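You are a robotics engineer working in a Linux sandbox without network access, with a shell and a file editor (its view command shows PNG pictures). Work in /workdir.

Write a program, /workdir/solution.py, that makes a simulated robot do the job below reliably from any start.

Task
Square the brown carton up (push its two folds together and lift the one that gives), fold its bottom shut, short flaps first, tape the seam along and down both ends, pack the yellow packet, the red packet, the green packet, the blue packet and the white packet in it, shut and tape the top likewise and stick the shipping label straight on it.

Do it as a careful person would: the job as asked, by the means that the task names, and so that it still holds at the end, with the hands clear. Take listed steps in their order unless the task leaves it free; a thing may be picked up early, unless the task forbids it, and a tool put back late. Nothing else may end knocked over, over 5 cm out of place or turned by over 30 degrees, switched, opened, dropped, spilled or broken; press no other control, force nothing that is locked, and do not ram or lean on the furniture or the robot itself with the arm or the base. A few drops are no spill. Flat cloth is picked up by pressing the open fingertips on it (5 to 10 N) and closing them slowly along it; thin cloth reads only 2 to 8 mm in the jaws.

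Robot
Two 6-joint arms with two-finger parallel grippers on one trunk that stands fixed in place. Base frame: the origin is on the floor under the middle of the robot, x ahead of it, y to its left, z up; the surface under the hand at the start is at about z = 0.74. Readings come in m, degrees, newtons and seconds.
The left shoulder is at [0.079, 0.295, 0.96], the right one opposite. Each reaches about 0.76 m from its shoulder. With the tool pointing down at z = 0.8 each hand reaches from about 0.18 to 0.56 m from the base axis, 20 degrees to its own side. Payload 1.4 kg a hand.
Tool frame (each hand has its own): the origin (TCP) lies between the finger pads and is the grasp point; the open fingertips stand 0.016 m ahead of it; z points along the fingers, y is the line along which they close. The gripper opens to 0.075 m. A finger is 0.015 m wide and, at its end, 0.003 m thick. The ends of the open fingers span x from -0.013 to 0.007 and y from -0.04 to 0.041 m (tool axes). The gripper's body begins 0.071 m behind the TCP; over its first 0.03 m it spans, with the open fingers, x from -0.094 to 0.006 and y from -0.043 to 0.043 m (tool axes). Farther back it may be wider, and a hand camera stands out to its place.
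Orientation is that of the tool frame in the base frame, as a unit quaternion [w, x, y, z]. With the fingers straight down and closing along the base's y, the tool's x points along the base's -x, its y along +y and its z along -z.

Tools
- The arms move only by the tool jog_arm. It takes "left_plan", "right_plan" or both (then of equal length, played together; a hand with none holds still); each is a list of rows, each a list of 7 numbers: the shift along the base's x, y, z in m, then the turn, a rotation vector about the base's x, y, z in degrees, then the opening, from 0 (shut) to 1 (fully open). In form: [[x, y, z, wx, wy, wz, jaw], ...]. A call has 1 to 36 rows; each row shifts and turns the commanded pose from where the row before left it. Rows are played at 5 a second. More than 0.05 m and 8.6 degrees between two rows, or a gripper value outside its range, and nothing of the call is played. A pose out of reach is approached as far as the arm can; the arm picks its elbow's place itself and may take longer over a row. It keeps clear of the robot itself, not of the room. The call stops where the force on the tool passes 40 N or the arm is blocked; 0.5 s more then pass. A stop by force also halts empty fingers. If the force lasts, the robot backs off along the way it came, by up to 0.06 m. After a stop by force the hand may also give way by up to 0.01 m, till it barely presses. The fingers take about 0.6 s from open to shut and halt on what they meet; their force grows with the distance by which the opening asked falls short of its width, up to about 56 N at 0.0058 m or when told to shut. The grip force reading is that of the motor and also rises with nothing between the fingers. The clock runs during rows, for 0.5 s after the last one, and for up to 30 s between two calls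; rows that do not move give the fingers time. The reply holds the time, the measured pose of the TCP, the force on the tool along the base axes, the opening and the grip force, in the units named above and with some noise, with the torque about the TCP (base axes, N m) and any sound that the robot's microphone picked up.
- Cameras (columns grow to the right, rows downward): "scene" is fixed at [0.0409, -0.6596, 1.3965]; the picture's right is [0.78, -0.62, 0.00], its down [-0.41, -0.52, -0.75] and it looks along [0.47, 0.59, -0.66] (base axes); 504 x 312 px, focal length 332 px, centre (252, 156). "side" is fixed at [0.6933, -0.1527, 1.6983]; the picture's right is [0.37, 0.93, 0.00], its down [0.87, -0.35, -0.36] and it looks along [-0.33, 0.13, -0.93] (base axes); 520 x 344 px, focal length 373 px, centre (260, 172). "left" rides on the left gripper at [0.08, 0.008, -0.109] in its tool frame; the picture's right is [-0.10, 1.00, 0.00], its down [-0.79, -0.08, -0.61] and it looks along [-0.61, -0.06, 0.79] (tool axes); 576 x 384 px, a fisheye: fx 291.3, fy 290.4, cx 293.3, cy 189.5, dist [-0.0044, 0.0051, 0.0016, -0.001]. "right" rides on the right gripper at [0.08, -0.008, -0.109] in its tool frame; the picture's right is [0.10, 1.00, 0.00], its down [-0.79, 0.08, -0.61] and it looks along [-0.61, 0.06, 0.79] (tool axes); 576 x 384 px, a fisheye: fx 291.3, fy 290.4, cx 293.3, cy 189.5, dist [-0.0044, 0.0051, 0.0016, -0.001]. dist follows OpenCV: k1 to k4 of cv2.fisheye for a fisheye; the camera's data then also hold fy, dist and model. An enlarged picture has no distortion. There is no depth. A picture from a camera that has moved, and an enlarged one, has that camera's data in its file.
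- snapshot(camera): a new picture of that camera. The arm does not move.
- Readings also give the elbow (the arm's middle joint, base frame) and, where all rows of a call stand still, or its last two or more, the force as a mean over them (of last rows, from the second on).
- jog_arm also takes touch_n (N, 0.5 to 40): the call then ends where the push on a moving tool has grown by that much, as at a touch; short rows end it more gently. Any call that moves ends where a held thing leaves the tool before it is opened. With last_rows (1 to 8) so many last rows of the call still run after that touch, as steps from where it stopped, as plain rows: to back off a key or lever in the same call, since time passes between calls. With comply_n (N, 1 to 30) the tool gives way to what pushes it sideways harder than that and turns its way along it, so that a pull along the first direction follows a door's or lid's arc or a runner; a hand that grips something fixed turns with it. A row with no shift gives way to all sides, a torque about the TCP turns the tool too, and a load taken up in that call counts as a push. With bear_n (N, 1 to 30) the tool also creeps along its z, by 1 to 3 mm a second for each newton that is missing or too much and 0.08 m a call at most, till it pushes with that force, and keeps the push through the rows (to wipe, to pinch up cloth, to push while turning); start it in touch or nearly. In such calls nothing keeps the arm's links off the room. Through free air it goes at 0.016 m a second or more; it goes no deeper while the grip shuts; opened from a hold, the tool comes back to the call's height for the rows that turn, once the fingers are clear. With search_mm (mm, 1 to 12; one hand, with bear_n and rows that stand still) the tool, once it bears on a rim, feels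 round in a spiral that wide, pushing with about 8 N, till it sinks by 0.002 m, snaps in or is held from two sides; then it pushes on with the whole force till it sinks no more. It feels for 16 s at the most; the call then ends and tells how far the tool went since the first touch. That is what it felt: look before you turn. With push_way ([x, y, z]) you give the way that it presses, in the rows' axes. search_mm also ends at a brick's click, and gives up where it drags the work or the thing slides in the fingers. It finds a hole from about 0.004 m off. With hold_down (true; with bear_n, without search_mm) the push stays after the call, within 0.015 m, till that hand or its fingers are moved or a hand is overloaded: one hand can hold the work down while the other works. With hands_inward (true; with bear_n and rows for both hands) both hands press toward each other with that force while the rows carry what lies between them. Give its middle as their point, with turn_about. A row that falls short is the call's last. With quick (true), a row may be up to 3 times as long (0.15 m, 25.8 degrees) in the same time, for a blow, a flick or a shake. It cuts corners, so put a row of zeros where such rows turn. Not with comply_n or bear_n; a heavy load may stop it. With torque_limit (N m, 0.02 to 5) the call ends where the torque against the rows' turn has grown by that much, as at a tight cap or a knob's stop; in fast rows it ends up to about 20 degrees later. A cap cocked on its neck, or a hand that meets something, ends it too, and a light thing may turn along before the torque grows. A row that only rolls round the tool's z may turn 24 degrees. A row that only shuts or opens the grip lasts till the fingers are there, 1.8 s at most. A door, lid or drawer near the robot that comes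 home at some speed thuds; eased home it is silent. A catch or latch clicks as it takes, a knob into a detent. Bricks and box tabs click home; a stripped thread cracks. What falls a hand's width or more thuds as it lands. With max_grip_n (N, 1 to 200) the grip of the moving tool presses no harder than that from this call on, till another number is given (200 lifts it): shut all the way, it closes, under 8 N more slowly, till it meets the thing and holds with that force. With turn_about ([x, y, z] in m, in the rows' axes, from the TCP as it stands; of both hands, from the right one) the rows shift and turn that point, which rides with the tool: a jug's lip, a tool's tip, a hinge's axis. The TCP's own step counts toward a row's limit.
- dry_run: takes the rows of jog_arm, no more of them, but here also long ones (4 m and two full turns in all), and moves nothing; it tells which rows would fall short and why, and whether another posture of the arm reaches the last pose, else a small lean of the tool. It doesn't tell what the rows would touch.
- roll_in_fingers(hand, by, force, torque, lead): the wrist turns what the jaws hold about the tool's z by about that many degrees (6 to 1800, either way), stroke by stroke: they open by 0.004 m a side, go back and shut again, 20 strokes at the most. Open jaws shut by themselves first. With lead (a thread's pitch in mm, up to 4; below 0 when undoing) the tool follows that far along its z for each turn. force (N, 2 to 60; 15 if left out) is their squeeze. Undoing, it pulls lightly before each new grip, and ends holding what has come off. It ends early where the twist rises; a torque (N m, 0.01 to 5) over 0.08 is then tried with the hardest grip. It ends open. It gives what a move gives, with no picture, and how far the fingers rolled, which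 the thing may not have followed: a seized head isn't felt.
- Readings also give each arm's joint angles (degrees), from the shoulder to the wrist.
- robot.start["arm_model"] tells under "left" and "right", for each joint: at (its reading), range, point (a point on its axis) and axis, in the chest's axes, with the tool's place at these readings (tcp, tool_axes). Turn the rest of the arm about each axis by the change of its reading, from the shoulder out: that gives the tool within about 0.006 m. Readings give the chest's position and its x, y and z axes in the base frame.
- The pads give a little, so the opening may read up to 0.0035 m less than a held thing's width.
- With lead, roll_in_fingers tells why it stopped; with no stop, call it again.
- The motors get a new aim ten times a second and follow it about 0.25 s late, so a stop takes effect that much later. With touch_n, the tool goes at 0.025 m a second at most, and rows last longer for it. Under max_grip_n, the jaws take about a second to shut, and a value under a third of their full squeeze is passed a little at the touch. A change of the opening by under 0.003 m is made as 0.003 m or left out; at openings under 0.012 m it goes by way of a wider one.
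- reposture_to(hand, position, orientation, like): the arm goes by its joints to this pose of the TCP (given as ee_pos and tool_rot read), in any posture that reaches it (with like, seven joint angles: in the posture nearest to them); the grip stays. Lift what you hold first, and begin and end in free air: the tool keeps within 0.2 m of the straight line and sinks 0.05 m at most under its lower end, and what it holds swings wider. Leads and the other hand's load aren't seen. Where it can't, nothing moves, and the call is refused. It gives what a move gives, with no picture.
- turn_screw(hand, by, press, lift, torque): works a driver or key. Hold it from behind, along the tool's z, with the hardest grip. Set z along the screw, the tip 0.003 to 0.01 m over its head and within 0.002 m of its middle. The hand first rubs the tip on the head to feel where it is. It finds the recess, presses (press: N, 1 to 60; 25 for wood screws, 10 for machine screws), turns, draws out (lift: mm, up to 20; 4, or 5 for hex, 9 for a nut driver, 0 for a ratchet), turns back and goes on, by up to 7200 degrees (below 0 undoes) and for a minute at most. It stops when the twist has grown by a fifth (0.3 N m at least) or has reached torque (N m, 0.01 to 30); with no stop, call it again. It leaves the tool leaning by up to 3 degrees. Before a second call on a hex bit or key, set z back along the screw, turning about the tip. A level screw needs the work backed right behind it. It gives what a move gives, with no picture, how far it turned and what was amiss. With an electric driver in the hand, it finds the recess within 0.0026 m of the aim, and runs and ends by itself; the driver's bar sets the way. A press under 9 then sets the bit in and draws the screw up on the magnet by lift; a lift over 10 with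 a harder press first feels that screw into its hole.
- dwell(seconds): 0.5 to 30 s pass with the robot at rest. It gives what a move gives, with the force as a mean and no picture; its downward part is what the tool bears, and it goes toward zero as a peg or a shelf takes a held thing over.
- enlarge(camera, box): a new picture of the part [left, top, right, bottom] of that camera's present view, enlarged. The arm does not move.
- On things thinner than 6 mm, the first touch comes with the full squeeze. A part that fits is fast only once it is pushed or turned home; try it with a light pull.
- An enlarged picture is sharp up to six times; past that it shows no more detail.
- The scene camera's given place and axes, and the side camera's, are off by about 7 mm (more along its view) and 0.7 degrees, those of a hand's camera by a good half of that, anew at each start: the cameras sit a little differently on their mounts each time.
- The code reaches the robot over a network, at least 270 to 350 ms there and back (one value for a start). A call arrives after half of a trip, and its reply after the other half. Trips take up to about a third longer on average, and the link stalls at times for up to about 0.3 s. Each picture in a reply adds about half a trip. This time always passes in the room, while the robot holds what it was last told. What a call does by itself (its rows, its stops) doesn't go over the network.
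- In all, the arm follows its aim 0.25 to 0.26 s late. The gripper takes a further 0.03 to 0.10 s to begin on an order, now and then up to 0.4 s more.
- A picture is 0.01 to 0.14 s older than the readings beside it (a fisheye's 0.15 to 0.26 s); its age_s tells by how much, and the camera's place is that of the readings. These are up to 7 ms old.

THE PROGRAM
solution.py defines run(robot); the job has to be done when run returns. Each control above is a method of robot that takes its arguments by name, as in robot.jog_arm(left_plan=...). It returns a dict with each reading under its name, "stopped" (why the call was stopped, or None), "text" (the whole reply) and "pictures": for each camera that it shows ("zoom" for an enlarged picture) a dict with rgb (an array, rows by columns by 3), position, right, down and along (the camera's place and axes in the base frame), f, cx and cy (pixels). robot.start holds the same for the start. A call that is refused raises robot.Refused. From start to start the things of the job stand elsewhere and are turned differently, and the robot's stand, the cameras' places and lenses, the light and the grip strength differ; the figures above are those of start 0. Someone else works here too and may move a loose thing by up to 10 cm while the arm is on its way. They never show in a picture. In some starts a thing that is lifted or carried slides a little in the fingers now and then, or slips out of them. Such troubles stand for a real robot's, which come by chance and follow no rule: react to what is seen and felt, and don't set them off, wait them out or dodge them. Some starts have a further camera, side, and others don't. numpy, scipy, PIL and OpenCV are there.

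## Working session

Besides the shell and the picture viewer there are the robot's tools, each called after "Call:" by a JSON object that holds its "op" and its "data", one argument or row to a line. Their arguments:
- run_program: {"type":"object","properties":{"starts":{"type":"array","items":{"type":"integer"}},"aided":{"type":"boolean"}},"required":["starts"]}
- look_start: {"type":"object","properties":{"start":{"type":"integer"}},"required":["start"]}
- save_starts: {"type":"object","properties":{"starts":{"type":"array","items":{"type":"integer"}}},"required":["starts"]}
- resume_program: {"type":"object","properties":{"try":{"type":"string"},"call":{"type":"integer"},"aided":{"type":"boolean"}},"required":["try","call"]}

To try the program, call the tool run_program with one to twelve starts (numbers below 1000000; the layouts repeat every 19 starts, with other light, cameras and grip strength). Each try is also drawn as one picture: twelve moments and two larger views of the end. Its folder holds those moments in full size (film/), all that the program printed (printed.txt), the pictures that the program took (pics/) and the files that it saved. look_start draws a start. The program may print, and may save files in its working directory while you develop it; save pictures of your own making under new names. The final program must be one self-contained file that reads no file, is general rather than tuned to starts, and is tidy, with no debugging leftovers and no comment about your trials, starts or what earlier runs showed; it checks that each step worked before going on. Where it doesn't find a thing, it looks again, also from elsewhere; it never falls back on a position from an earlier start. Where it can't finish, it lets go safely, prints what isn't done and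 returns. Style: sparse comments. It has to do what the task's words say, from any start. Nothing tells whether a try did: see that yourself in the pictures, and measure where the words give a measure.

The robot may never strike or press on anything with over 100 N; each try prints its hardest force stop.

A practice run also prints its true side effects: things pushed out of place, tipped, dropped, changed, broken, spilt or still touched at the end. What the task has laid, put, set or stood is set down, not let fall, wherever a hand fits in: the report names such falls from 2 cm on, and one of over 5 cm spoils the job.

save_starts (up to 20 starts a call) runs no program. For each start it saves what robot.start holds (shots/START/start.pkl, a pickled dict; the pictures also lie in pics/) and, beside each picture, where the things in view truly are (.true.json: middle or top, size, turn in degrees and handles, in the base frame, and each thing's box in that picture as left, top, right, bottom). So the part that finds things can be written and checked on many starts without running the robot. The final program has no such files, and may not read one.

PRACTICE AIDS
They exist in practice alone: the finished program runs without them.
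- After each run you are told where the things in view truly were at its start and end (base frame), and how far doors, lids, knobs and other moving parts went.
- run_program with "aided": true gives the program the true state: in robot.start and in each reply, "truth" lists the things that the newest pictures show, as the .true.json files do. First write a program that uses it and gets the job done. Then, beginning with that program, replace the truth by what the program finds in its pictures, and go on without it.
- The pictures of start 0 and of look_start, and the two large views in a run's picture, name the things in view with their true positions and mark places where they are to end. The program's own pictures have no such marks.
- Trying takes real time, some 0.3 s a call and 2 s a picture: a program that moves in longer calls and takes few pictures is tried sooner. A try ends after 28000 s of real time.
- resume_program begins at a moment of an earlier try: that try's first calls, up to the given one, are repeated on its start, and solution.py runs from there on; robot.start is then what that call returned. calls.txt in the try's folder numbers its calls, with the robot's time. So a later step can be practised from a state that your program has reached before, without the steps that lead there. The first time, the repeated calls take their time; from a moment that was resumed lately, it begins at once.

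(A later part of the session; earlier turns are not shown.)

```bash
cd /workdir; cat src/things.py
```

```text
from carton import *

# ---------------------------------------------------------------- packets

SLOTS = {  # along and across the carton, roll; the pitch of the tool and where it holds the packet
    'yellow': (0.06, 0.031, 12, 20, 0.024), 'red': (0.06, -0.031, -7, 20, 0.024),
    'green': (-0.042, 0.031, 12, -3, -0.024), 'blue': (-0.042, -0.031, -5, -3, -0.024), 'white': (0.005, 0, 0, 2, 0)}


def approach(T):
    return np.stack([T, hover(T, 0.03)], -3)


def packet_grasp(size, flip=0, pitch=0, along=0.0, deep=0.009, side=0, twist=0):
    return placed(0, 0, 0, flip + twist) @ pose((along, 0, size[2] / 2 - deep), tool(-Z - X * tan(pitch) - Y * tan(side), X))


def packet_load(size, grasp):
    """The packet, and the room that it takes if it slips and swings down."""
    radius = size.min() / 2
    middles = grid(*[np.linspace(radius - s / 2, s / 2 - radius, math.ceil(s / radius) - 1) for s in size])
    swung = [*grasp[:3, 3] - 2 * abs(grasp[0, 3]) * Z, 0.028]
    return Load(carried(inv(grasp), np.vstack([np.pad(middles, ((0, 0), (0, 1)), constant_values=radius), swung])), 0.8, inv(grasp)[:3, 3])


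def lowering(size, held, swung=False):
    """The tool's way down to a packet's place. One that has swung is stood on its far edge and tipped down."""
    if not swung or abs(held[0, 3]) < 0.008:
        return np.array([hover(held, d) for d in (0.05, 0.025, 0)])
    side = np.sign(held[0, 3])
    arc = [pose(apply(about(size * (-side / 2, 0, -0.5), -side * Y, up), held[:3, 3]), held[:3, :3]) for up in (70, 55, 40, 25, 10, 0)]
    return np.array([shifted(arc[0], Z * 0.025), *arc])


class PacketWork:
    def __init__(self, rig, room):
        self.rig, self.room = rig, room
        self.held = self.as_taken = None

    def grasps(self, h, colour, awkward=True):
        """Ways in which this hand can take the packet, the best first: (as it is approached, as it is then held)."""
        size, n = self.room.size[colour], 3 + 2 * awkward
        ways = grid((0, 180), (0, 15, -15, 30, -30, 42, 48, 54)[:n + 3], size[0] * vec(0, 0.25, 0.125)[:2 + awkward],
                    (0.012, 0.009, 0.004), (0, 6, -6, 12, -12)[:n], (0, 12, -12, 21, -21)[:n])
        G = np.array([packet_grasp(size, *way) for way in ways])
        ease = self.rig.ease(h, approach(self.room.where[colour] @ G), floor=TABLE)
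        bite = size[2] / 2 - apply(G, FINGERTIP)[:, 2] - size[1] / 2 * np.abs(G[:, 2, 1])
        cost = np.abs(ways) @ (0, 0.08, 100, 0, 0.4, 0.4) - np.minimum(ease, 9) - 700 * np.minimum(bite, 0.022)
        return [(G[k], packet_grasp(size, *ways[k, :4])) for k in np.argsort(cost) if ease[k] > 6.5 - n and bite[k] > 0.007]

    def gripped(self, h, colour):
        return -0.007 < self.rig.opening(h) - self.room.size[colour][1] < 0.018

    def print_in_fingers(self, play=np.eye(4)):
        h, colour, held = self.held
        top = grid(np.linspace(-0.36, 0.36, 30), np.linspace(-0.38, 0.38, 20), [0.5]) * self.room.size[colour]
        picture = self.room.eyes.take(h)
        return print_at(picture, apply(picture.T @ inv(self.room.eyes.mount[h]) @ play @ inv(held), top))

    def check_hold(self):
        """The print has to show where it did when the packet was taken, but for a little play."""
        h, colour, _ = self.held
        steps = np.linspace(-0.006, 0.006, 7)
        play = np.array([pose((x, y, z), rot(Y, a)) for x, y, z, a in grid(steps, steps[2:5], steps[1:], range(-12, 13, 3))])
        require(self.gripped(h, colour) and (self.print_in_fingers(play) @ self.as_taken).max() > 0.42, f'the {colour} packet has slipped')

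    def free_places(self, colour, region, z=TABLE):
        """Poses on the table at which the packet keeps clear of everything."""
        room, size = self.room, self.room.size[colour]
        x, y, yaw = grid(np.arange(room.edge + 0.04, 0.62, 0.025), np.arange(-0.3, room.wood + 0.11, 0.025), range(0, 360, 20)).T
        places = placed(x, y, z + size[2] / 2, yaw)[region(x, y)]
        rim = apply(places, traced(rectangle(-0.5, 0.5, -0.5, 0.5, 0), 3) * size)
        boxes = self.rig.boxes([colour] + ['carton'] * (z > TABLE))
        clear = np.min([box.distance(rim).min(-1) for box in boxes], 0)
        return places[(clear > 0.022) & (rim[..., 0].min(-1) > room.edge + 0.005)]

    def pick(self, h, colour, grasp, held):
        rig, room = self.rig, self.room
        before = room.where[colour]
        rig.park(OTHER[h])
        rig.travel(h, hover(before @ grasp), STROKE)
        if not room.check(h, colour):
            require(shift_between(before, room.where[colour]) < 0.02, f'the {colour} packet has moved')
            rig.travel(h, hover(before @ grasp))
        now = room.where[colour]
        G = now @ placed(0, 0, 0, 180 * (now[:3, 0] @ before[:3, 0] < 0)) @ grasp
        rig.move(h, [hover(G, 0.035), G], step=0.015, hold=1)
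        rig.grip(h, 0, 13, hold=6)
        if not self.gripped(h, colour):
            room.missing.add(colour)
            raise Trouble(f'the {colour} packet is not in the fingers')
        self.held, rig.load[h] = (h, colour, held), packet_load(room.size[colour], held)
        del rig.things[colour]
        self.as_taken = self.print_in_fingers()
        rig.move(h, rig.arm[h].nearest(hover(G, 0.05), keep=2), step=0.02)

    def set_down(self, place, way, swung=False):
        rig, (h, colour, _) = self.rig, self.held
        way = shifted(place @ way, Z * 0.001)
        rig.travel(h, way[0])
        if not swung:
            self.check_hold()
        rig.move(h, [Press(T, -Z * 3 * swung) for T in way[1:]], step=0.012, hold=1)
        rig.grip(h, 0.072)
        self.held, rig.load[h] = None, Load()
        self.room.put(colour, place)
        rig.move(h, rig.arm[h].nearest(hover(way[-1], 0.06), keep=2))

    def free_hand(self):
        """Sets down the packet that is held, however it hangs, and notes that it has to be looked for."""
        rig, (h, colour, held) = self.rig, self.held
        place = rig.tool(h) @ inv(held)
        if self.gripped(h, colour):
            places, way = self.free_places(colour, lambda x, y: y > -0.1), lowering(self.room.size[colour], held, True)
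            place = self.best_place(h, colour, way, places, norm(places[:, :2, 3] - place[:2, 3]))
            require(place is not None, f'there is no place to set the {colour} packet down')
            self.set_down(place, way, True)
        self.held, rig.load[h] = None, Load()
        self.room.lose(colour, place[:3, 3])

    def best_place(self, h, colour, way, places, cost):
        ease = self.rig.ease(h, places[:, None] @ way, 0.072, [colour], floor=TABLE) if len(places) else np.zeros(0)
        return places[np.argmin(np.where(ease > 5, cost - 0.003 * np.minimum(ease, 15), 9))] if (ease > 5).any() else None

    def move(self, h, colour, places, cost, awkward=True):
        """Takes the packet to the cheapest of these places; False if this hand can't."""
        for grasp, held in self.grasps(h, colour, awkward)[:12]:
            place = self.best_place(h, colour, approach(held), places, cost)
            if place is not None:
                self.pick(h, colour, grasp, held)
                self.set_down(place, lowering(self.room.size[colour], held))
                return True
        return False

    def fetch(self, colour):
        """The right hand lays a packet from beyond the flat carton on it, for the left."""
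        room, flat = self.room, self.room.carton.at(TABLE)
        if room.carton.shear < 80 or room.where[colour][0, 3] < room.carton.x + 0.1:
            return False
        places = self.free_places(colour, lambda x, y: (np.abs(apply(inv(flat), np.c_[x, y, 0 * x])[:, :2]) < (0.15, 0.08)).all(1), TABLE + 0.012)
        return self.move('right', colour, places, norm(places[:, :2, 3] - (0.3, 0.1)))

    def draw_in(self, colour):
        """Drags a packet that is too far off to be taken."""
        top = apply(self.room.where[colour], Z * self.room.size[colour][2] / 2)
        ways = {h: (self.rig.arm[h].base - top) * (1, 1, 0) for h in HANDS}
        h = min(HANDS, key=lambda h: norm(ways[h]))
        require(norm(ways[h]) > 0.55, f'the {colour} packet cannot be moved')
        self.room.drag(h, colour, top, 0.06 * unit(ways[h]))

    def clear_away(self, in_the_way):
        """Moves packets to the left, out of the way and into the left hand's reach."""
        room = self.room
        for _ in range(12):
            stray = [c for c in COLOURS if in_the_way(room.where[c], room.size[c]) or not self.grasps('left', c, False)]
            if not stray:
                return
            for colour in stray:
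                places = self.free_places(colour, lambda x, y: y > -0.05)
                places = places[~in_the_way(places, room.size[colour] + 0.02)]
                xy = places[:, :2, 3]
                cost = norm(xy - room.where[colour][:2, 3]) - 0.5 * xy[:, 1] + np.maximum(xy - (0.5, room.wood + 0.05), 0) @ (1, 3)
                if self.move('left', colour, places, cost, False) or self.fetch(colour) or self.move('left', colour, places, cost):
                    break
            else:
                self.draw_in(max(stray, key=lambda c: room.where[c][0, 3]))
        raise Trouble('the packets cannot be cleared away')

    def slot(self, colour):
        """Where the packet goes in the carton, and how the right hand has to hold it for that."""
        (a, w, roll, pitch, along), size = SLOTS[colour], self.room.size[colour]
        below = max(self.room.size[c][2] for c in COLOURS[:4]) if colour == 'white' else 0
        z = FLOOR + below + (size[2] + size[1] * abs(sin(roll))) / 2
        return self.room.carton.at(z) @ pose((a, w, 0), rot(X, roll) @ rot(Z, 180)), (pitch, along * size[0] / PACKET[0], 0.008)

    def pack(self, colour):
        rig, room = self.rig, self.room
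        style = self.slot(colour)[1]
        if room.carton.covers(room.where[colour][:3, 3]):
            del rig.things[colour]
            return

        def handy(places):
            G = np.array([packet_grasp(room.size[colour], flip, *style) for flip in (0, 180)])
            return G, rig.ease('right', approach(places[..., None, :, :] @ G), 0.07, [colour], floor=TABLE)

        if handy(room.where[colour])[1].max() < 2.5:
            places = self.free_places(colour, lambda x, y: y < 0.2)
            ease = handy(places)[1].max(-1)
            places, ease = places[ease > 7], ease[ease > 7]
            if not self.move('left', colour, places, 0.3 * norm(places[:, :2, 3] - room.where[colour][:2, 3]) - 0.005 * np.minimum(ease, 20)):
                self.make_room(colour)
        G, ease = handy(room.where[colour])
        self.pick('right', colour, G[ease.argmax()], G[ease.argmax()])
        place = self.slot(colour)[0]
        D = place @ packet_grasp(room.size[colour], 0, *style)
        entry = shifted(D, -room.carton.at(0)[:3, 1] * SLOTS[colour][1] / 2)
        way = [rig.arm['right'].nearest(shifted(entry, Z * (z - entry[2, 3])), 0 * Z, 6) for z in (0.975, 0.91, max(0.85, D[2, 3] + 0.05))]
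        way += [shifted(D, Z * 0.035)]
        rig.travel('right', way[0])
        rig.move('right', way[1:3], step=0.02)
        try:
            self.check_hold()
        except Trouble:
            rig.move('right', way[1::-1], step=0.02)
            raise
        rig.move('right', [way[3], shifted(D, Z * 0.002)], step=0.012, hold=1)
        require(self.gripped('right', colour), f'the {colour} packet has slipped')
        rig.grip('right', room.size[colour][1] + 0.008)
        self.held, rig.load['right'] = None, Load()
        room.lose(colour, place[:3, 3])
        rig.move('right', way[::-1], step=0.025)
        require(coloured(room.eyes.take('right'), colour, place, room.size[colour]) > 0.25, f'the {colour} packet is not seen in the carton')
        room.missing.discard(colour)
        del rig.things[colour]

    def make_room(self, colour):
        """Moves the packet that lies nearest to where the hands meet to the far left."""
        room = self.room
        others = sorted((c for c in COLOURS if c != colour and c in self.rig.things), key=lambda c: norm(room.where[c][:2, 3] - (0.33, 0.03)))
        for other in others:
            places = self.free_places(other, lambda x, y: (y > 0.18) | (x > 0.5))
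            if self.move('left', other, places, norm(places[:, :2, 3] - room.where[other][:2, 3])):
                break
        raise Trouble(f'there was no place to hand the {colour} packet over')


# ---------------------------------------------------------------- tape

def gun_grasp(tilt, along, height, camera):
    return pose((along, -0.017, height), tool(vec(sin(tilt), 0, -cos(tilt)), camera))


TURNING, TAPING = gun_grasp(30, -0.052, -0.004, -X), gun_grasp(10, -0.042, -0.007, X)
GUN_GRASPS = (TURNING, TAPING, gun_grasp(45, -0.052, -0.004, -X), gun_grasp(30, -0.045, -0.005, X),
              gun_grasp(-17, -0.06, -0.002, X), gun_grasp(-12, -0.055, -0.004, -X))
STROKES = {  # the roller along the seam and above the rim, the gun's lean, the forces on the end wall and on the top
    'ready': [(0.18, 0.035, -3)],
    'right end': [(0.165, -0.052, -3), (0.14, -0.052, -3), *[(0.136, z, -3, 6.5) for z in (-0.052, -0.052, -0.01, -0.01)],
                  (0.137, -0.01, -3), (0.139, 0.016, -3)],
    'right half': [(0.118, 0.018, -2), (0.116, 0.013, 0, 0, 7), (0.116, 0.013, 0, 0, 7), (-0.01, 0.013, 0, 1, 7)],
    'left half': [*[(-0.01 - 0.1 * s, 0.013, 48 * s, 1, 7) for s in np.linspace(0, 1, 13)], (-0.125, 0.012, 48, 1, 3), (-0.142, 0.008, 48)],
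    'corner': [(-0.146, -0.013, 48)] * 2,
    'wide corner': [(-0.154, -0.005, 48), (-0.154, -0.018, 48), (-0.154, -0.018, 48)],
    'left end': [(-0.136, z, 48, -5.5) for z in (-0.013, -0.013, -0.059, -0.059)],
    'cut': [(-0.136, -0.057, lean, -5) for lean in (42, 36, 30, 24, 24)] + [(-0.15, -0.055, 30), (-0.17, -0.04, 30)],
    'away': [(-0.17, 0.04, 30), (-0.05, 0.06, 15), (0.1, 0.06, 0)]}
GUN_BALLS = np.array([(*p, 0.03) for p in [*circle(ROLL, 0.028, 6), (0.115, -0.03, 0), (0.128, -0.04, 0), (-0.085, -0.017, 0), (-0.13, -0.017, 0)]])


def gun_load(grasp):
    return Load(carried(inv(grasp), GUN_BALLS), 4.7, apply(inv(grasp), 0.02 * X))


class TapeWork:
    def __init__(self, rig, room):
        self.rig, self.room = rig, room
        self.home = self.rest = self.grasp = None
        self.misses = 0

    def take(self, grasp):
        rig, room = self.rig, self.room
        before = room.where['gun']
        rig.travel('right', shifted(before @ grasp, Z * 0.1), 0.055)
        if not room.check('right', 'gun'):
            require(self.reach(room.where['gun'], grasp) > 1, 'the tape gun has moved')
            rig.travel('right', shifted(room.where['gun'] @ grasp, Z * 0.08), 0.055)
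        G = room.where['gun'] @ grasp
        rig.move('right', shifted(G, Z * 0.045), 0.055)
        rig.move('right', G, step=0.01, hold=1)
        rig.settle('right', G)
        width = rig.grip('right', 0, 200, hold=4)
        require(0.015 < width < 0.03, 'the tape gun is not in the fingers')
        self.home = room.where['gun'] if self.home is None else self.home
        self.grasp, rig.load['right'] = grasp, gun_load(grasp)
        del rig.things['gun']
        if grasp is TAPING:
            self.grasp = pose(grasp[:3, 3], rotv(Y * logr((inv(room.where['gun']) @ rig.tool('right') @ inv(grasp))[:3, :3])) @ grasp[:3, :3])
            self.sight(lambda v: pose(Z * v / 1000))
        rig.move('right', shifted(G, Z * 0.025), step=0.01)

    def put(self, T):
        rig, G = self.rig, T @ self.grasp
        if norm((G - rig.tool('right'))[:3, 3]) > 0.13:
            rig.travel('right', shifted(G, Z * 0.06))
        rig.move('right', shifted(G, Z * 0.025), step=0.015, turn=5)
        rig.move('right', G, step=0.008, hold=1)
        self.grasp, rig.load['right'] = None, Load()
        rig.move('right', G, hold=1)
        rig.grip('right', 0.055)
        self.room.put('gun', T)
        rig.move('right', rig.arm['right'].nearest(shifted(G, Z * 0.09), keep=2))

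    def lift(self):
        """Raises the gun till the roller is well above the carton."""
        rig = self.rig
        height = apply(rig.tool('right') @ inv(self.grasp), ROLLER)[2] - self.room.carton.rim()[2, 3]
        if self.room.carton.near > 80 and -0.08 < height < 0.045:
            rig.move('right', rig.arm['right'].nearest(shifted(rig.tool('right'), Z * (0.05 - height))), step=0.015)

    def free_hand(self):
        """Lays the gun down, or notes that it has been lost."""
        rig = self.rig
        if 0.015 < rig.opening('right') < 0.03:
            self.put(self.rest)
        else:
            self.room.lose('gun', (rig.tool('right') @ inv(self.grasp))[:3, 3])
            self.grasp, rig.load['right'] = None, Load()

    def reach(self, T, grasp):
        return self.rig.ease('right', [shifted(T @ grasp, Z * up) for up in (0, 0.06)], 0.055, ['gun'])

    def bring(self, target):
        """Lays the gun at the target, in several goes if the wrist can't turn so far in one."""
        for _ in range(6):
            gun = self.room.where['gun']
            if norm((gun - target)[:2, 3]) < 0.012 and angle(gun, target) < 6:
                return
            if norm((gun - target)[:2, 3]) > 0.06 and max(self.reach(gun, grasp) for grasp in GUN_GRASPS) < 2:
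                way = apply(target, ROLL) - apply(gun, ROLL)
                self.room.drag('right', 'gun', apply(gun, ROLL + Z * 0.027), way * min(1, 0.14 / norm(way)))
                continue
            ways = [(grasp, blend(gun, target, s)) for s in (1, 0.7, 0.4) for grasp in GUN_GRASPS]
            grasp, T = first_that_fits(ways, lambda way: min(self.reach(gun, way[0]), self.reach(way[1], way[0])), 4, 'move the tape gun')
            self.take(grasp)
            self.put(T)
        raise Trouble('the tape gun cannot be brought to its place')

    def turn_ready(self, keep_off):
        """Turns the gun on the table so that it can be taken for taping, and clear of these spheres."""
        rig, room, gun = self.rig, self.room, self.room.where['gun']
        steps = grid((0, 0.03, -0.03, 0.06, -0.06, 0.1, -0.1), (0, -0.015, -0.03, -0.045, 0.03, 0.06, -0.09), range(-20, 90, 5))
        steps = steps[np.argsort(np.abs(steps) @ (600, 1000, 1))]
        places = [shifted(about(apply(gun, ROLL), Z, turn) @ gun, (dx, dy, 0)) for dx, dy, turn in steps]

        def ease(T):
            roll = apply(T, ROLL)
            if roll[1] < room.right_edge + 0.04 or roll[0] < room.edge + 0.08 or self.reach(T, TAPING) < 1:
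                return -1
            return min(self.reach(T, TURNING), self.reach(T, TAPING), 1000 * box_gap(keep_off, room.parts('gun', T)) + 2,
                       1000 * box_gap(carried(T, GUN_BALLS), rig.boxes(['gun'])) + 4)

        self.rest = first_that_fits(places, ease, 9, 'lay the tape gun ready')
        self.bring(self.rest)

    def turn_back(self):
        self.bring(self.home)

    def sight(self, motion=None):
        """Allows for where the gun sits in the fingers: along its handle, and drooping or else moved as given."""
        gun, pivot = self.rig.tool('right') @ inv(self.grasp), self.grasp[:3, 3]

        def slid(v):
            return (motion(v[0]) if motion else about(pivot, Y, v[0])) @ pose(X * v[1])

        v, quality = fit([self.room.eyes.take('right', False)], lambda v: moved(HUB_SHAPE, gun @ slid(v)), (0, 0), (3, 0.006))
        require(quality > GOOD, 'the tape gun is not in the fingers as it should be')
        self.grasp = inv(slid(v)) @ self.grasp
        require(angle(self.grasp, TAPING) < 12, 'the tape gun has slid in the fingers')

    def roller(self, carton, a, z, lean, push=0, press=0, aside=0):
        """The gun with its roller's middle at a, z; push is toward the carton's left end."""
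        R, rim = rot(-Y, lean) @ np.column_stack([-Z, X, -Y]), carton.rim()
        G = rim @ pose(vec(a, aside - 0.001 * push, z) - R @ ROLLER, R)
        return Press(G @ (TAPING if self.grasp is None else self.grasp), rim[:3, :3] @ vec(-push, 0, -press), apply(G, ROLLER))

    def steady(self, carton, z=0.0, force=0):
        T = carton.rim() @ tip(vec(-0.036, 0.065, z), tool(-Z + level(-70) * tan(27), level(-70)))
        return Press(T, -Z * force)

    def ease(self, carton):
        path = [self.roller(carton, *row) for row in sum(STROKES.values(), [])[::2]]
        return min(self.rig.ease('right', path, 0.022, ['carton', 'gun', *COLOURS], gun_load(TAPING).balls),
                   self.rig.ease('left', [self.steady(carton)], 0, ['carton']))

    def stroke(self, name, aside=0):
        """Plays a stroke and gives what was heard."""
        self.rig.heard.clear()
        step = {'right end': 0.005, 'left end': 0.005, 'away': 0.02, 'ready': 0.015}.get(name, 0.008)
        self.rig.move('right', [self.roller(self.room.carton, *row, aside=aside) for row in STROKES[name]], step=step, turn=4)
        return ' '.join(self.rig.heard)

    def tape(self):
        """Up the right end, along the seam and down the left end. The tape is heard to rip off the roll as it is laid."""
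        rig, room, carton = self.rig, self.room, self.room.carton
        self.take(TAPING)
        ready = self.roller(carton, *STROKES['ready'][0]).T
        rig.travel('right', ready)
        rig.weigh('right', ready)
        for aside in (0, -0.009, 0.009):
            self.sight()
            if self.stroke('right end', aside).count('rip') > 1 and 'rip' in self.stroke('right half', aside):
                break
            self.lift()
            self.stroke('ready')
        else:
            raise Trouble('the tape does not take')
        rig.move('left', backed(rig.tool('left'), 0.04))
        rig.travel('left', self.steady(carton, 0.035).T, 0)
        rig.move('left', [self.steady(carton), self.steady(carton, 0, 10)], step=0.012, turn=3)
        self.sight()
        self.stroke('left half', aside)
        self.stroke('corner', aside)
        if apply(inv(carton.rim()) @ rig.tool('right') @ inv(self.grasp), ROLLER)[2] > -0.006:
            self.stroke('wide corner', aside)
        aside += (0.003, 0.008, -0.004)[self.misses % 3]
        tail, cut = self.stroke('left end', aside), self.stroke('cut', aside)
        taken = tail.count('rip') > 1 and 'snap' in tail + cut
        self.misses += not taken
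        self.stroke('away')
        rig.move('left', [self.steady(carton), backed(self.steady(carton).T, 0.05)], step=0.02)
        self.put(self.rest)
        require(taken, 'the tape does not take on the left end')
        require(room.seam_taped(), 'the tape does not cover the seam')


# ---------------------------------------------------------------- label

def label_grasp(y, z, pitch, twist):
    return pose((0, y, z), rot(X, -pitch) @ rot(Z, twist) @ tool(Y, -X))


def label_place(carton, across):
    return carton.rim() @ placed(0, across, 0, -90)


def laying(place, twist):
    return [place @ label_grasp(y, z, 25, twist) for y, z in ((-0.041, 0.09), (-0.044, 0.045), (-0.048, 0.02), (-0.083, 0.024), (-0.13, 0.07))]


def peeling(label, pitch, twist):
    return [label @ label_grasp(y, z, pitch, twist) for y, z in
            ((-0.11, 0.01), (-0.082, 0), (-0.052, 0), (-0.056, 0.015), (-0.06, 0.04), (-0.06, 0.09))]


class LabelWork:
    def __init__(self, rig, room):
        self.rig, self.room = rig, room
        self.across = None

    def find(self):
        room = self.room
        if not room.again('label', room.look(['left'] * 2, room.parts('label', room.where['label'])[1].corners(), ignore=['label'])):
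            room.hunt('label')

    def best_way(self, carton):
        """How easily the label gets on to a carton that stands there, and the way: pitch, twist, side of the seam."""
        rig, arm, ways = self.rig, self.rig.arm['left'], grid((14, 20, 26), (0, 15, -15, 30, -30), (-0.044, 0.044))
        peel = np.array([peeling(self.room.where['label'], pitch, twist) for pitch, twist, _ in ways])
        lay = np.array([laying(label_place(carton, across), twist) for _, twist, across in ways])
        ease = np.min([rig.ease('left', peel, 0.024, ['label', 'carton'], floor=TABLE), rig.ease('left', lay, 0.014, ['carton']),
                       1000 * box_gap(arm.balls(arm.ik(peel)[0], hand_balls(0.024)), carton.boxes()).min(-1)], 0)
        best = np.argmax(np.minimum(ease, 8) - np.abs(ways) @ (0.02, 0.02, 0))
        return ease[best], ways[best]

    def dab(self, place, points):
        rig = self.rig
        for x, y in points:
            T = rig.arm['right'].nearest(tip(apply(place, (x, y, 0)), self.room.carton.rim()[:3, :3] @ leaning(-15)), keep=8)
            if norm((rig.tool('right') - T)[:3, 3]) > 0.1:
                rig.travel('right', shifted(T, Z * 0.04), 0)
            rig.move('right', [shifted(rig.tool('right'), Z * 0.015), shifted(T, Z * 0.015)], 0, step=0.02)
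            rig.move('right', [T, Press(T, -Z * 7)], step=0.008, hold=1)

    def lay(self):
        """The left hand peels the label off and holds it over the carton while the right tacks it down."""
        rig, room = self.rig, self.room
        pitch, twist, self.across = self.best_way(room.carton)[1]
        place = label_place(room.carton, self.across)
        peel, lay = peeling(room.where['label'], pitch, twist), laying(place, twist)
        rig.park('right')
        rig.travel('left', peel[0], 0.026)
        rig.move('left', peel[1:3], step=0.008, hold=1)
        rig.grip('left', 0, 20, hold=6)
        rig.move('left', peel[3:], step=0.008)
        rig.load['left'] = Load(carried(inv(label_grasp(-0.052, 0, 0, twist)),
                                        np.array([(x, y, z, 0.02) for x in (-0.02, 0.02) for y, z in ((0, -0.008), (0.035, -0.022))])))
        rig.travel('left', lay[0])
        rig.load['left'] = Load()
        rig.move('left', lay[1:3], step=0.008, hold=1)
        self.dab(place, [(0, 0.04), (0, 0)])
        rig.grip('left', 0.014, hold=4)
        rig.move('left', lay[3], step=0.005, hold=1)
        rig.move('left', lay[4], step=0.02)
        rig.move('right', shifted(rig.tool('right'), Z * 0.04))

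    def on_carton(self):
        """Where the label lies on the carton, or None."""
        if self.across is None:
            return None
        place = label_place(self.room.see_carton(), self.across)
        v, quality = fit(self.room.views, lambda v: moved(LABEL_SHAPE[:1], place @ placed(v[0], v[1], 0, v[2])), (0, 0, 0), (0.01, 0.01, 5))
        return place @ placed(v[0], v[1], 0, v[2]) if quality > GOOD else None

    def press_on(self, place):
        self.rig.park('left')
        self.dab(place, [(0, -0.04), (0.026, -0.044), (0.026, 0), (0.026, 0.044), (-0.026, 0.044), (-0.026, 0), (-0.026, -0.044)])
        self.rig.move('right', shifted(self.rig.tool('right'), Z * 0.04))
        askew = angle(place, label_place(self.room.carton, 0))
        if askew > 8:
            print(f'The label lies {askew:.0f} degrees askew.')
```

```bash
cd /workdir; cat w/t126.py; cat runs/112_*/printed.txt | head -80 | cut -c1-200; cat w/real.py
```

```text
from t110 import *
D=pickle.load(open('/workdir/runs/112_start0/dry.pkl','rb')); rig=Rig(Fake(0))
rows=[]
hand=np.vstack([HULL_BALLS,hand_balls(.075)])
for h,q,t in D:
    if 'every row' in t: bad=0
    elif re.search(r"short: row 2 \(row 2: the arm would meet the robot's body",t): bad=1
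    else: continue
    B=rig.arm[h].balls(q,hand); g=SHELF.distance(B[:,:3])-B[:,3]; rows.append((bad,g,B,h,q))
bad=np.array([r[0] for r in rows])>0; G=np.array([r[1] for r in rows]); print(len(rows),bad.sum())
k=G.argmin(1); m=G.min(1)*1000
for j in np.unique(k):
    s=k==j; print(j,hand[j-15].round(3) if j>=15 else '',s.sum(),'ok',np.sort(m[s&~bad]).round()[:6],'bad',np.sort(m[s&bad]).round()[::-1][:8])
pickle.dump(rows,open('/tmp/rows.pkl','wb'))
"""dev harness: runs the job's steps on the simulator, logs belief against truth, saves states for resume"""
from hz import *
import job as jobm, room as roomm, traceback
from job import *
S=os.getcwd().split('start')[-1]
PARTS=lambda J:dict(job=J,rig=J.rig,room=J.room,eyes=J.room.eyes,carton=J.carton,packets=J.packets,tape=J.tape,label=J.label)
REFS=('robot','rig','room','eyes','packets','tape','label')
def dump(J): return {k:{a:b for a,b in o.__dict__.items() if a not in REFS and a!='views' and not(k=='job' and a=='carton') and not callable(b)} for k,o in PARTS(J).items()}
def restore(J,D):
    D['job'].setdefault('sealed',False)
    for k,o in PARTS(J).items(): o.__dict__.update(D[k])
def fresh(r,since=8): return {k:t for k,t in r.truth.items() if t['at']>=r.time-since}
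def cartonerr(r,c,since=8):
    T=fresh(r,since); P=c.plates().mean(1)[::3]; d=[]; s=''
    for k,t in T.items():
        if k=='brown carton' or (k.startswith('brown carton') and k.endswith('wall')):
            e=P-vec(*t['centre']); d.append(e[norm(e).argmin()])
    if d: s+='err%s'%(1000*np.mean(d,0)).round().astype(int)
    if 'brown carton' in T: s+=' dyaw%.1f tilt%s'%(wrap(c.yaw-T['brown carton']['yaw'],180),T['brown carton'].get('tilt'))
    return s+' '+' '.join('%s=%d'%(k[13:].replace(' flap','').replace(' bottom','B').replace(' top','T').replace(' wall','W').replace('ight','').replace('eft','').replace('ront','').replace('ack',''),round(t['now'])) for k,t in sorted(T.items()) if k.startswith('brown carton ') and 'now' in t and abs(t['now'])>2)
def cs(c): return '(%.3f %.3f %.0f sh%.0f %s%s e%.0f n%.0f f%.0f)'%(c.x,c.y,c.yaw,c.shear,'S' if c.standing else 'L','F' if c.floored else '',c.ends,c.near,c.far)
NAMES={'gun':'red tape gun','label':'shipping label',**{c:c+' packet' for c in COLOURS}}
def thingerr(r,name,T,since=8):
    t=fresh(r,since).get(NAMES[name])
    return 'err%s dyaw%.1f'%((1000*(T[:3,3]-vec(*t['centre']))).round().astype(int),wrap(heading(T[:,0])-t['yaw'],180))+(' tilt%s'%t['tilt'] if t.get('tilt') else '') if t else 'no truth'
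def overlay(p,shape):
    im=p.rgb.copy(); im[p.hidden]=im[p.hidden]//2
    for _,polys in shape:
        for q in polys: cv2.polylines(im,[np.rint(np.clip(p.project(q),-3000,3000)*16).astype(np.int32)],True,(0,255,0),1,cv2.LINE_AA,4)
    return im[...,::-1]
def bare(pics):
    import copy; out=[copy.copy(p) for p in pics]
    for p in out: p.colours=None
    return out
def spy(J,r):
    R=J.room; fc=R.fit_carton; po=R.pick_out
    if not hasattr(roomm,'fit0'): roomm.fit0=roomm.fit
    def rfit(*a,**k): v=roomm.fit0(*a,**k); R.quality=v[1]; return v
    roomm.fit=rfit
    def fit_carton(pictures,guesses,*a,**k):
        t0=time.process_time(); ok=fc(pictures,guesses,*a,**k); c=R.carton
        print('  #%d fit %s q%.2f'%(r.n,ok,R.quality),cs(c),cartonerr(r,c,60 if len(pictures)>4 else 12),'cpu%.1f'%(time.process_time()-t0))
        cv2.imwrite('fit%d.jpg'%r.n,np.hstack([overlay(p,c.shape()) for p in pictures[-3:]]))
        pickle.dump((bare(pictures),guesses,a,k,dump(J),fresh(r,12)),open('fit%d.pkl'%r.n,'wb'))
        return ok
    def pick_out(name,pictures,*a,**k):
        ok=po(name,pictures,*a,**k)
        print('  #%d see %s %s'%(r.n,name,ok),R.where[name][:2,3].round(3) if ok else '',thingerr(r,name,R.where[name],90 if len(pictures)>4 else 8) if ok else '')
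        if len(pictures)<5: pickle.dump((bare(pictures),name,a,k,dump(J),fresh(r,12)),open('see%d.pkl'%r.n,'wb'))
        return ok
    R.fit_carton,R.pick_out=fit_carton,pick_out
    import things as th
    if not hasattr(th,'fit0'): th.fit0=th.fit
    def fit(*a,**k):
        v=th.fit0(*a,**k)
        if len(a[2])==3: print('   fit3',np.round(v[0],3),'q%.2f'%v[1])
        return v
    th.fit=fit
    if not hasattr(th,'co0'): th.co0=th.coloured
    P=J.packets; pf=P.print_in_fingers
    def print_in_fingers(*a):
        v=pf(*a)
        if a: print('   likeness %.2f'%(v@P.as_taken).max(),P.held[:2],(1000*P.held[2][:3,3]).round())
        return v
    P.print_in_fingers=print_in_fingers
    def coloured(*a): v=th.co0(*a); print('   coloured %.2f'%v); return v
    th.coloured=coloured
    st=R.seam_taped
    def seam_taped(): v=st(); print('   seam',v,len(R.views)); return v
    R.seam_taped=seam_taped
    ot=R.on_top
    def on_top(*a): v=ot(*a); print('   on_top',a[0],'%.2f'%v); return v
    R.on_top=on_top; R.__dict__.setdefault('views',[])
    tp=J.tape; sg=tp.sight; sk=tp.stroke
    def sight(*a):
        try: sg(*a)
        finally: d=tp.grasp@inv(TAPING); print('   sight droop %.1f'%np.degrees(-logr(d[:3,:3])[1]),'shift',(1000*(tp.grasp-TAPING)[:3,3]).round(1))
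    def stroke(name,*a,**k): v=sk(name,*a,**k); roller(J,name+' ['+v+']'); return v
    tp.sight,tp.stroke=sight,stroke
def glance(r,tag):
    ims=[snap(r,c).rgb for c in r.cams]; cv2.imwrite('step_%s.jpg'%tag,np.hstack([i[:312] for i in ims])[...,::-1])
def nearstate(t):
    f=min(glob.glob('/workdir/states/%s/*.pkl'%S),key=lambda f:abs(float(f.split('/')[-1][:-4])-t)); print('state',f,t); return f
def roller(J,tag=''):
    rig=J.rig; G=inv(J.room.carton.rim())@rig.tool('right')@inv(J.tape.grasp); p=apply(G,ROLLER)*1000; F=rig.force('right')@J.room.carton.rim()[:3,:3]
    print('      roller %s a%.0f w%.0f z%.0f lean%.0f side%.0f yaw%.0f F%s tq%s o%.4f'%(tag,*p,np.degrees(np.arctan2(G[0,0],-G[2,0])),np.degrees(np.arcsin(G[2,2])),np.degrees(np.arcsin(G[0,2])),F.round(),(vec(*rig.reply['right_wrist_torque'])@J.room.carton.rim()[:3,:3]).round(2),rig.opening('right')))
def begin(robot,limit=5400):
    r=Shim(robot,limit); os.makedirs('/workdir/states/'+S,exist_ok=True)
    if 'arm_model' in r.start and r.time<1: r.first=dict(r.start); J=Job(r); k=0
    else:
        if 'time_s' not in r.start: raise SystemExit('no time in start')
        k,r.n,r.first,D=pickle.load(open(nearstate(r.time),'rb')); r.start=r.first; J=Job(r); restore(J,D)
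    r.cams=[c for c in('side','scene') if c in r.first['pictures']]
    spy(J,r); return r,J,k
def mark(r,J,k,tag=''):
    J.rig.call('dwell',seconds=.5)
    pickle.dump((k,r.n,r.first,dump(J)),open('/workdir/states/%s/%.1f.pkl'%(S,r.time),'wb')); print('== step %d %s call %d t%.0f'%(k,tag,r.n,r.time))
def go(robot,upto=99,tries=1,hook=None):
    r,J,k0=begin(robot)
    if hook: hook(r,J)
    steps=J.steps()
    for k in range(k0,min(upto+1,len(steps))):
        what,step,*a=steps[k]
        if k>k0: mark(r,J,k,what)
        left=[tries(k) if callable(tries) else tries]
        def logged(f):
            def g(*a):
                if left[0]<=0: raise Trouble('no tries left')
                try: f(*a)
                except Trouble as e:
                    left[0]-=1
                    print('!! TROUBLE',what,':',e,[l.name+':%d'%l.lineno for l in traceback.extract_tb(e.__traceback__)[1:]],'call',r.n); glance(r,'trouble%d'%r.n)
                    for h in HANDS: show(J.rig,h)
                    raise
            return g
        jobm.print=lambda *a:None
        ok=J.attempt(what,logged(step),*a,mend=logged(J.recover))
        glance(r,k)
        if J.room.carton and k>2: print('   now',cs(J.room.carton),cartonerr(r,J.room.carton,3))
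        if k==0 and ok: R=J.room; print('   edge %.3f right %.3f wood %.3f leaflet'%(R.edge,R.right_edge,R.wood),J.rig.things['leaflet'][0].T[:2,3].round(2),'agree',R.eyes.agreeing.astype(int)); pickle.dump(dump(J),open('/workdir/states/survey%d.pkl'%(int(S)%19),'wb'))
        if not ok: print('STOPPED at step',k); return r,J
    mark(r,J,k+1,'end'); return r,J
def chatty(r,J,truth=True):
    p=J.rig.play
    def play(paths,*a,**k):
        try: return p(paths,*a,**k)
        finally:
            s=''
            for h in paths:
                T=J.rig.tool(h); e=(J.rig.read(h)-J.rig.sent[h])[:3,3]*1000
                s+=' %s%s e%s %.0f° F%s'%(h[0],apply(T,FINGERTIP).round(3),e.round().astype(int),angle(J.rig.read(h),J.rig.sent[h]),J.rig.force(h).round().astype(int))
            if truth and (len(paths)>1 or truth>1): snap(r,r.cams[0]); s+=' '+' '.join(x for x in cartonerr(r,J.room.carton,.1).split() if '=' in x or 'tilt' in x)
            print('    #%d'%r.n,s)
    J.rig.play=play
```

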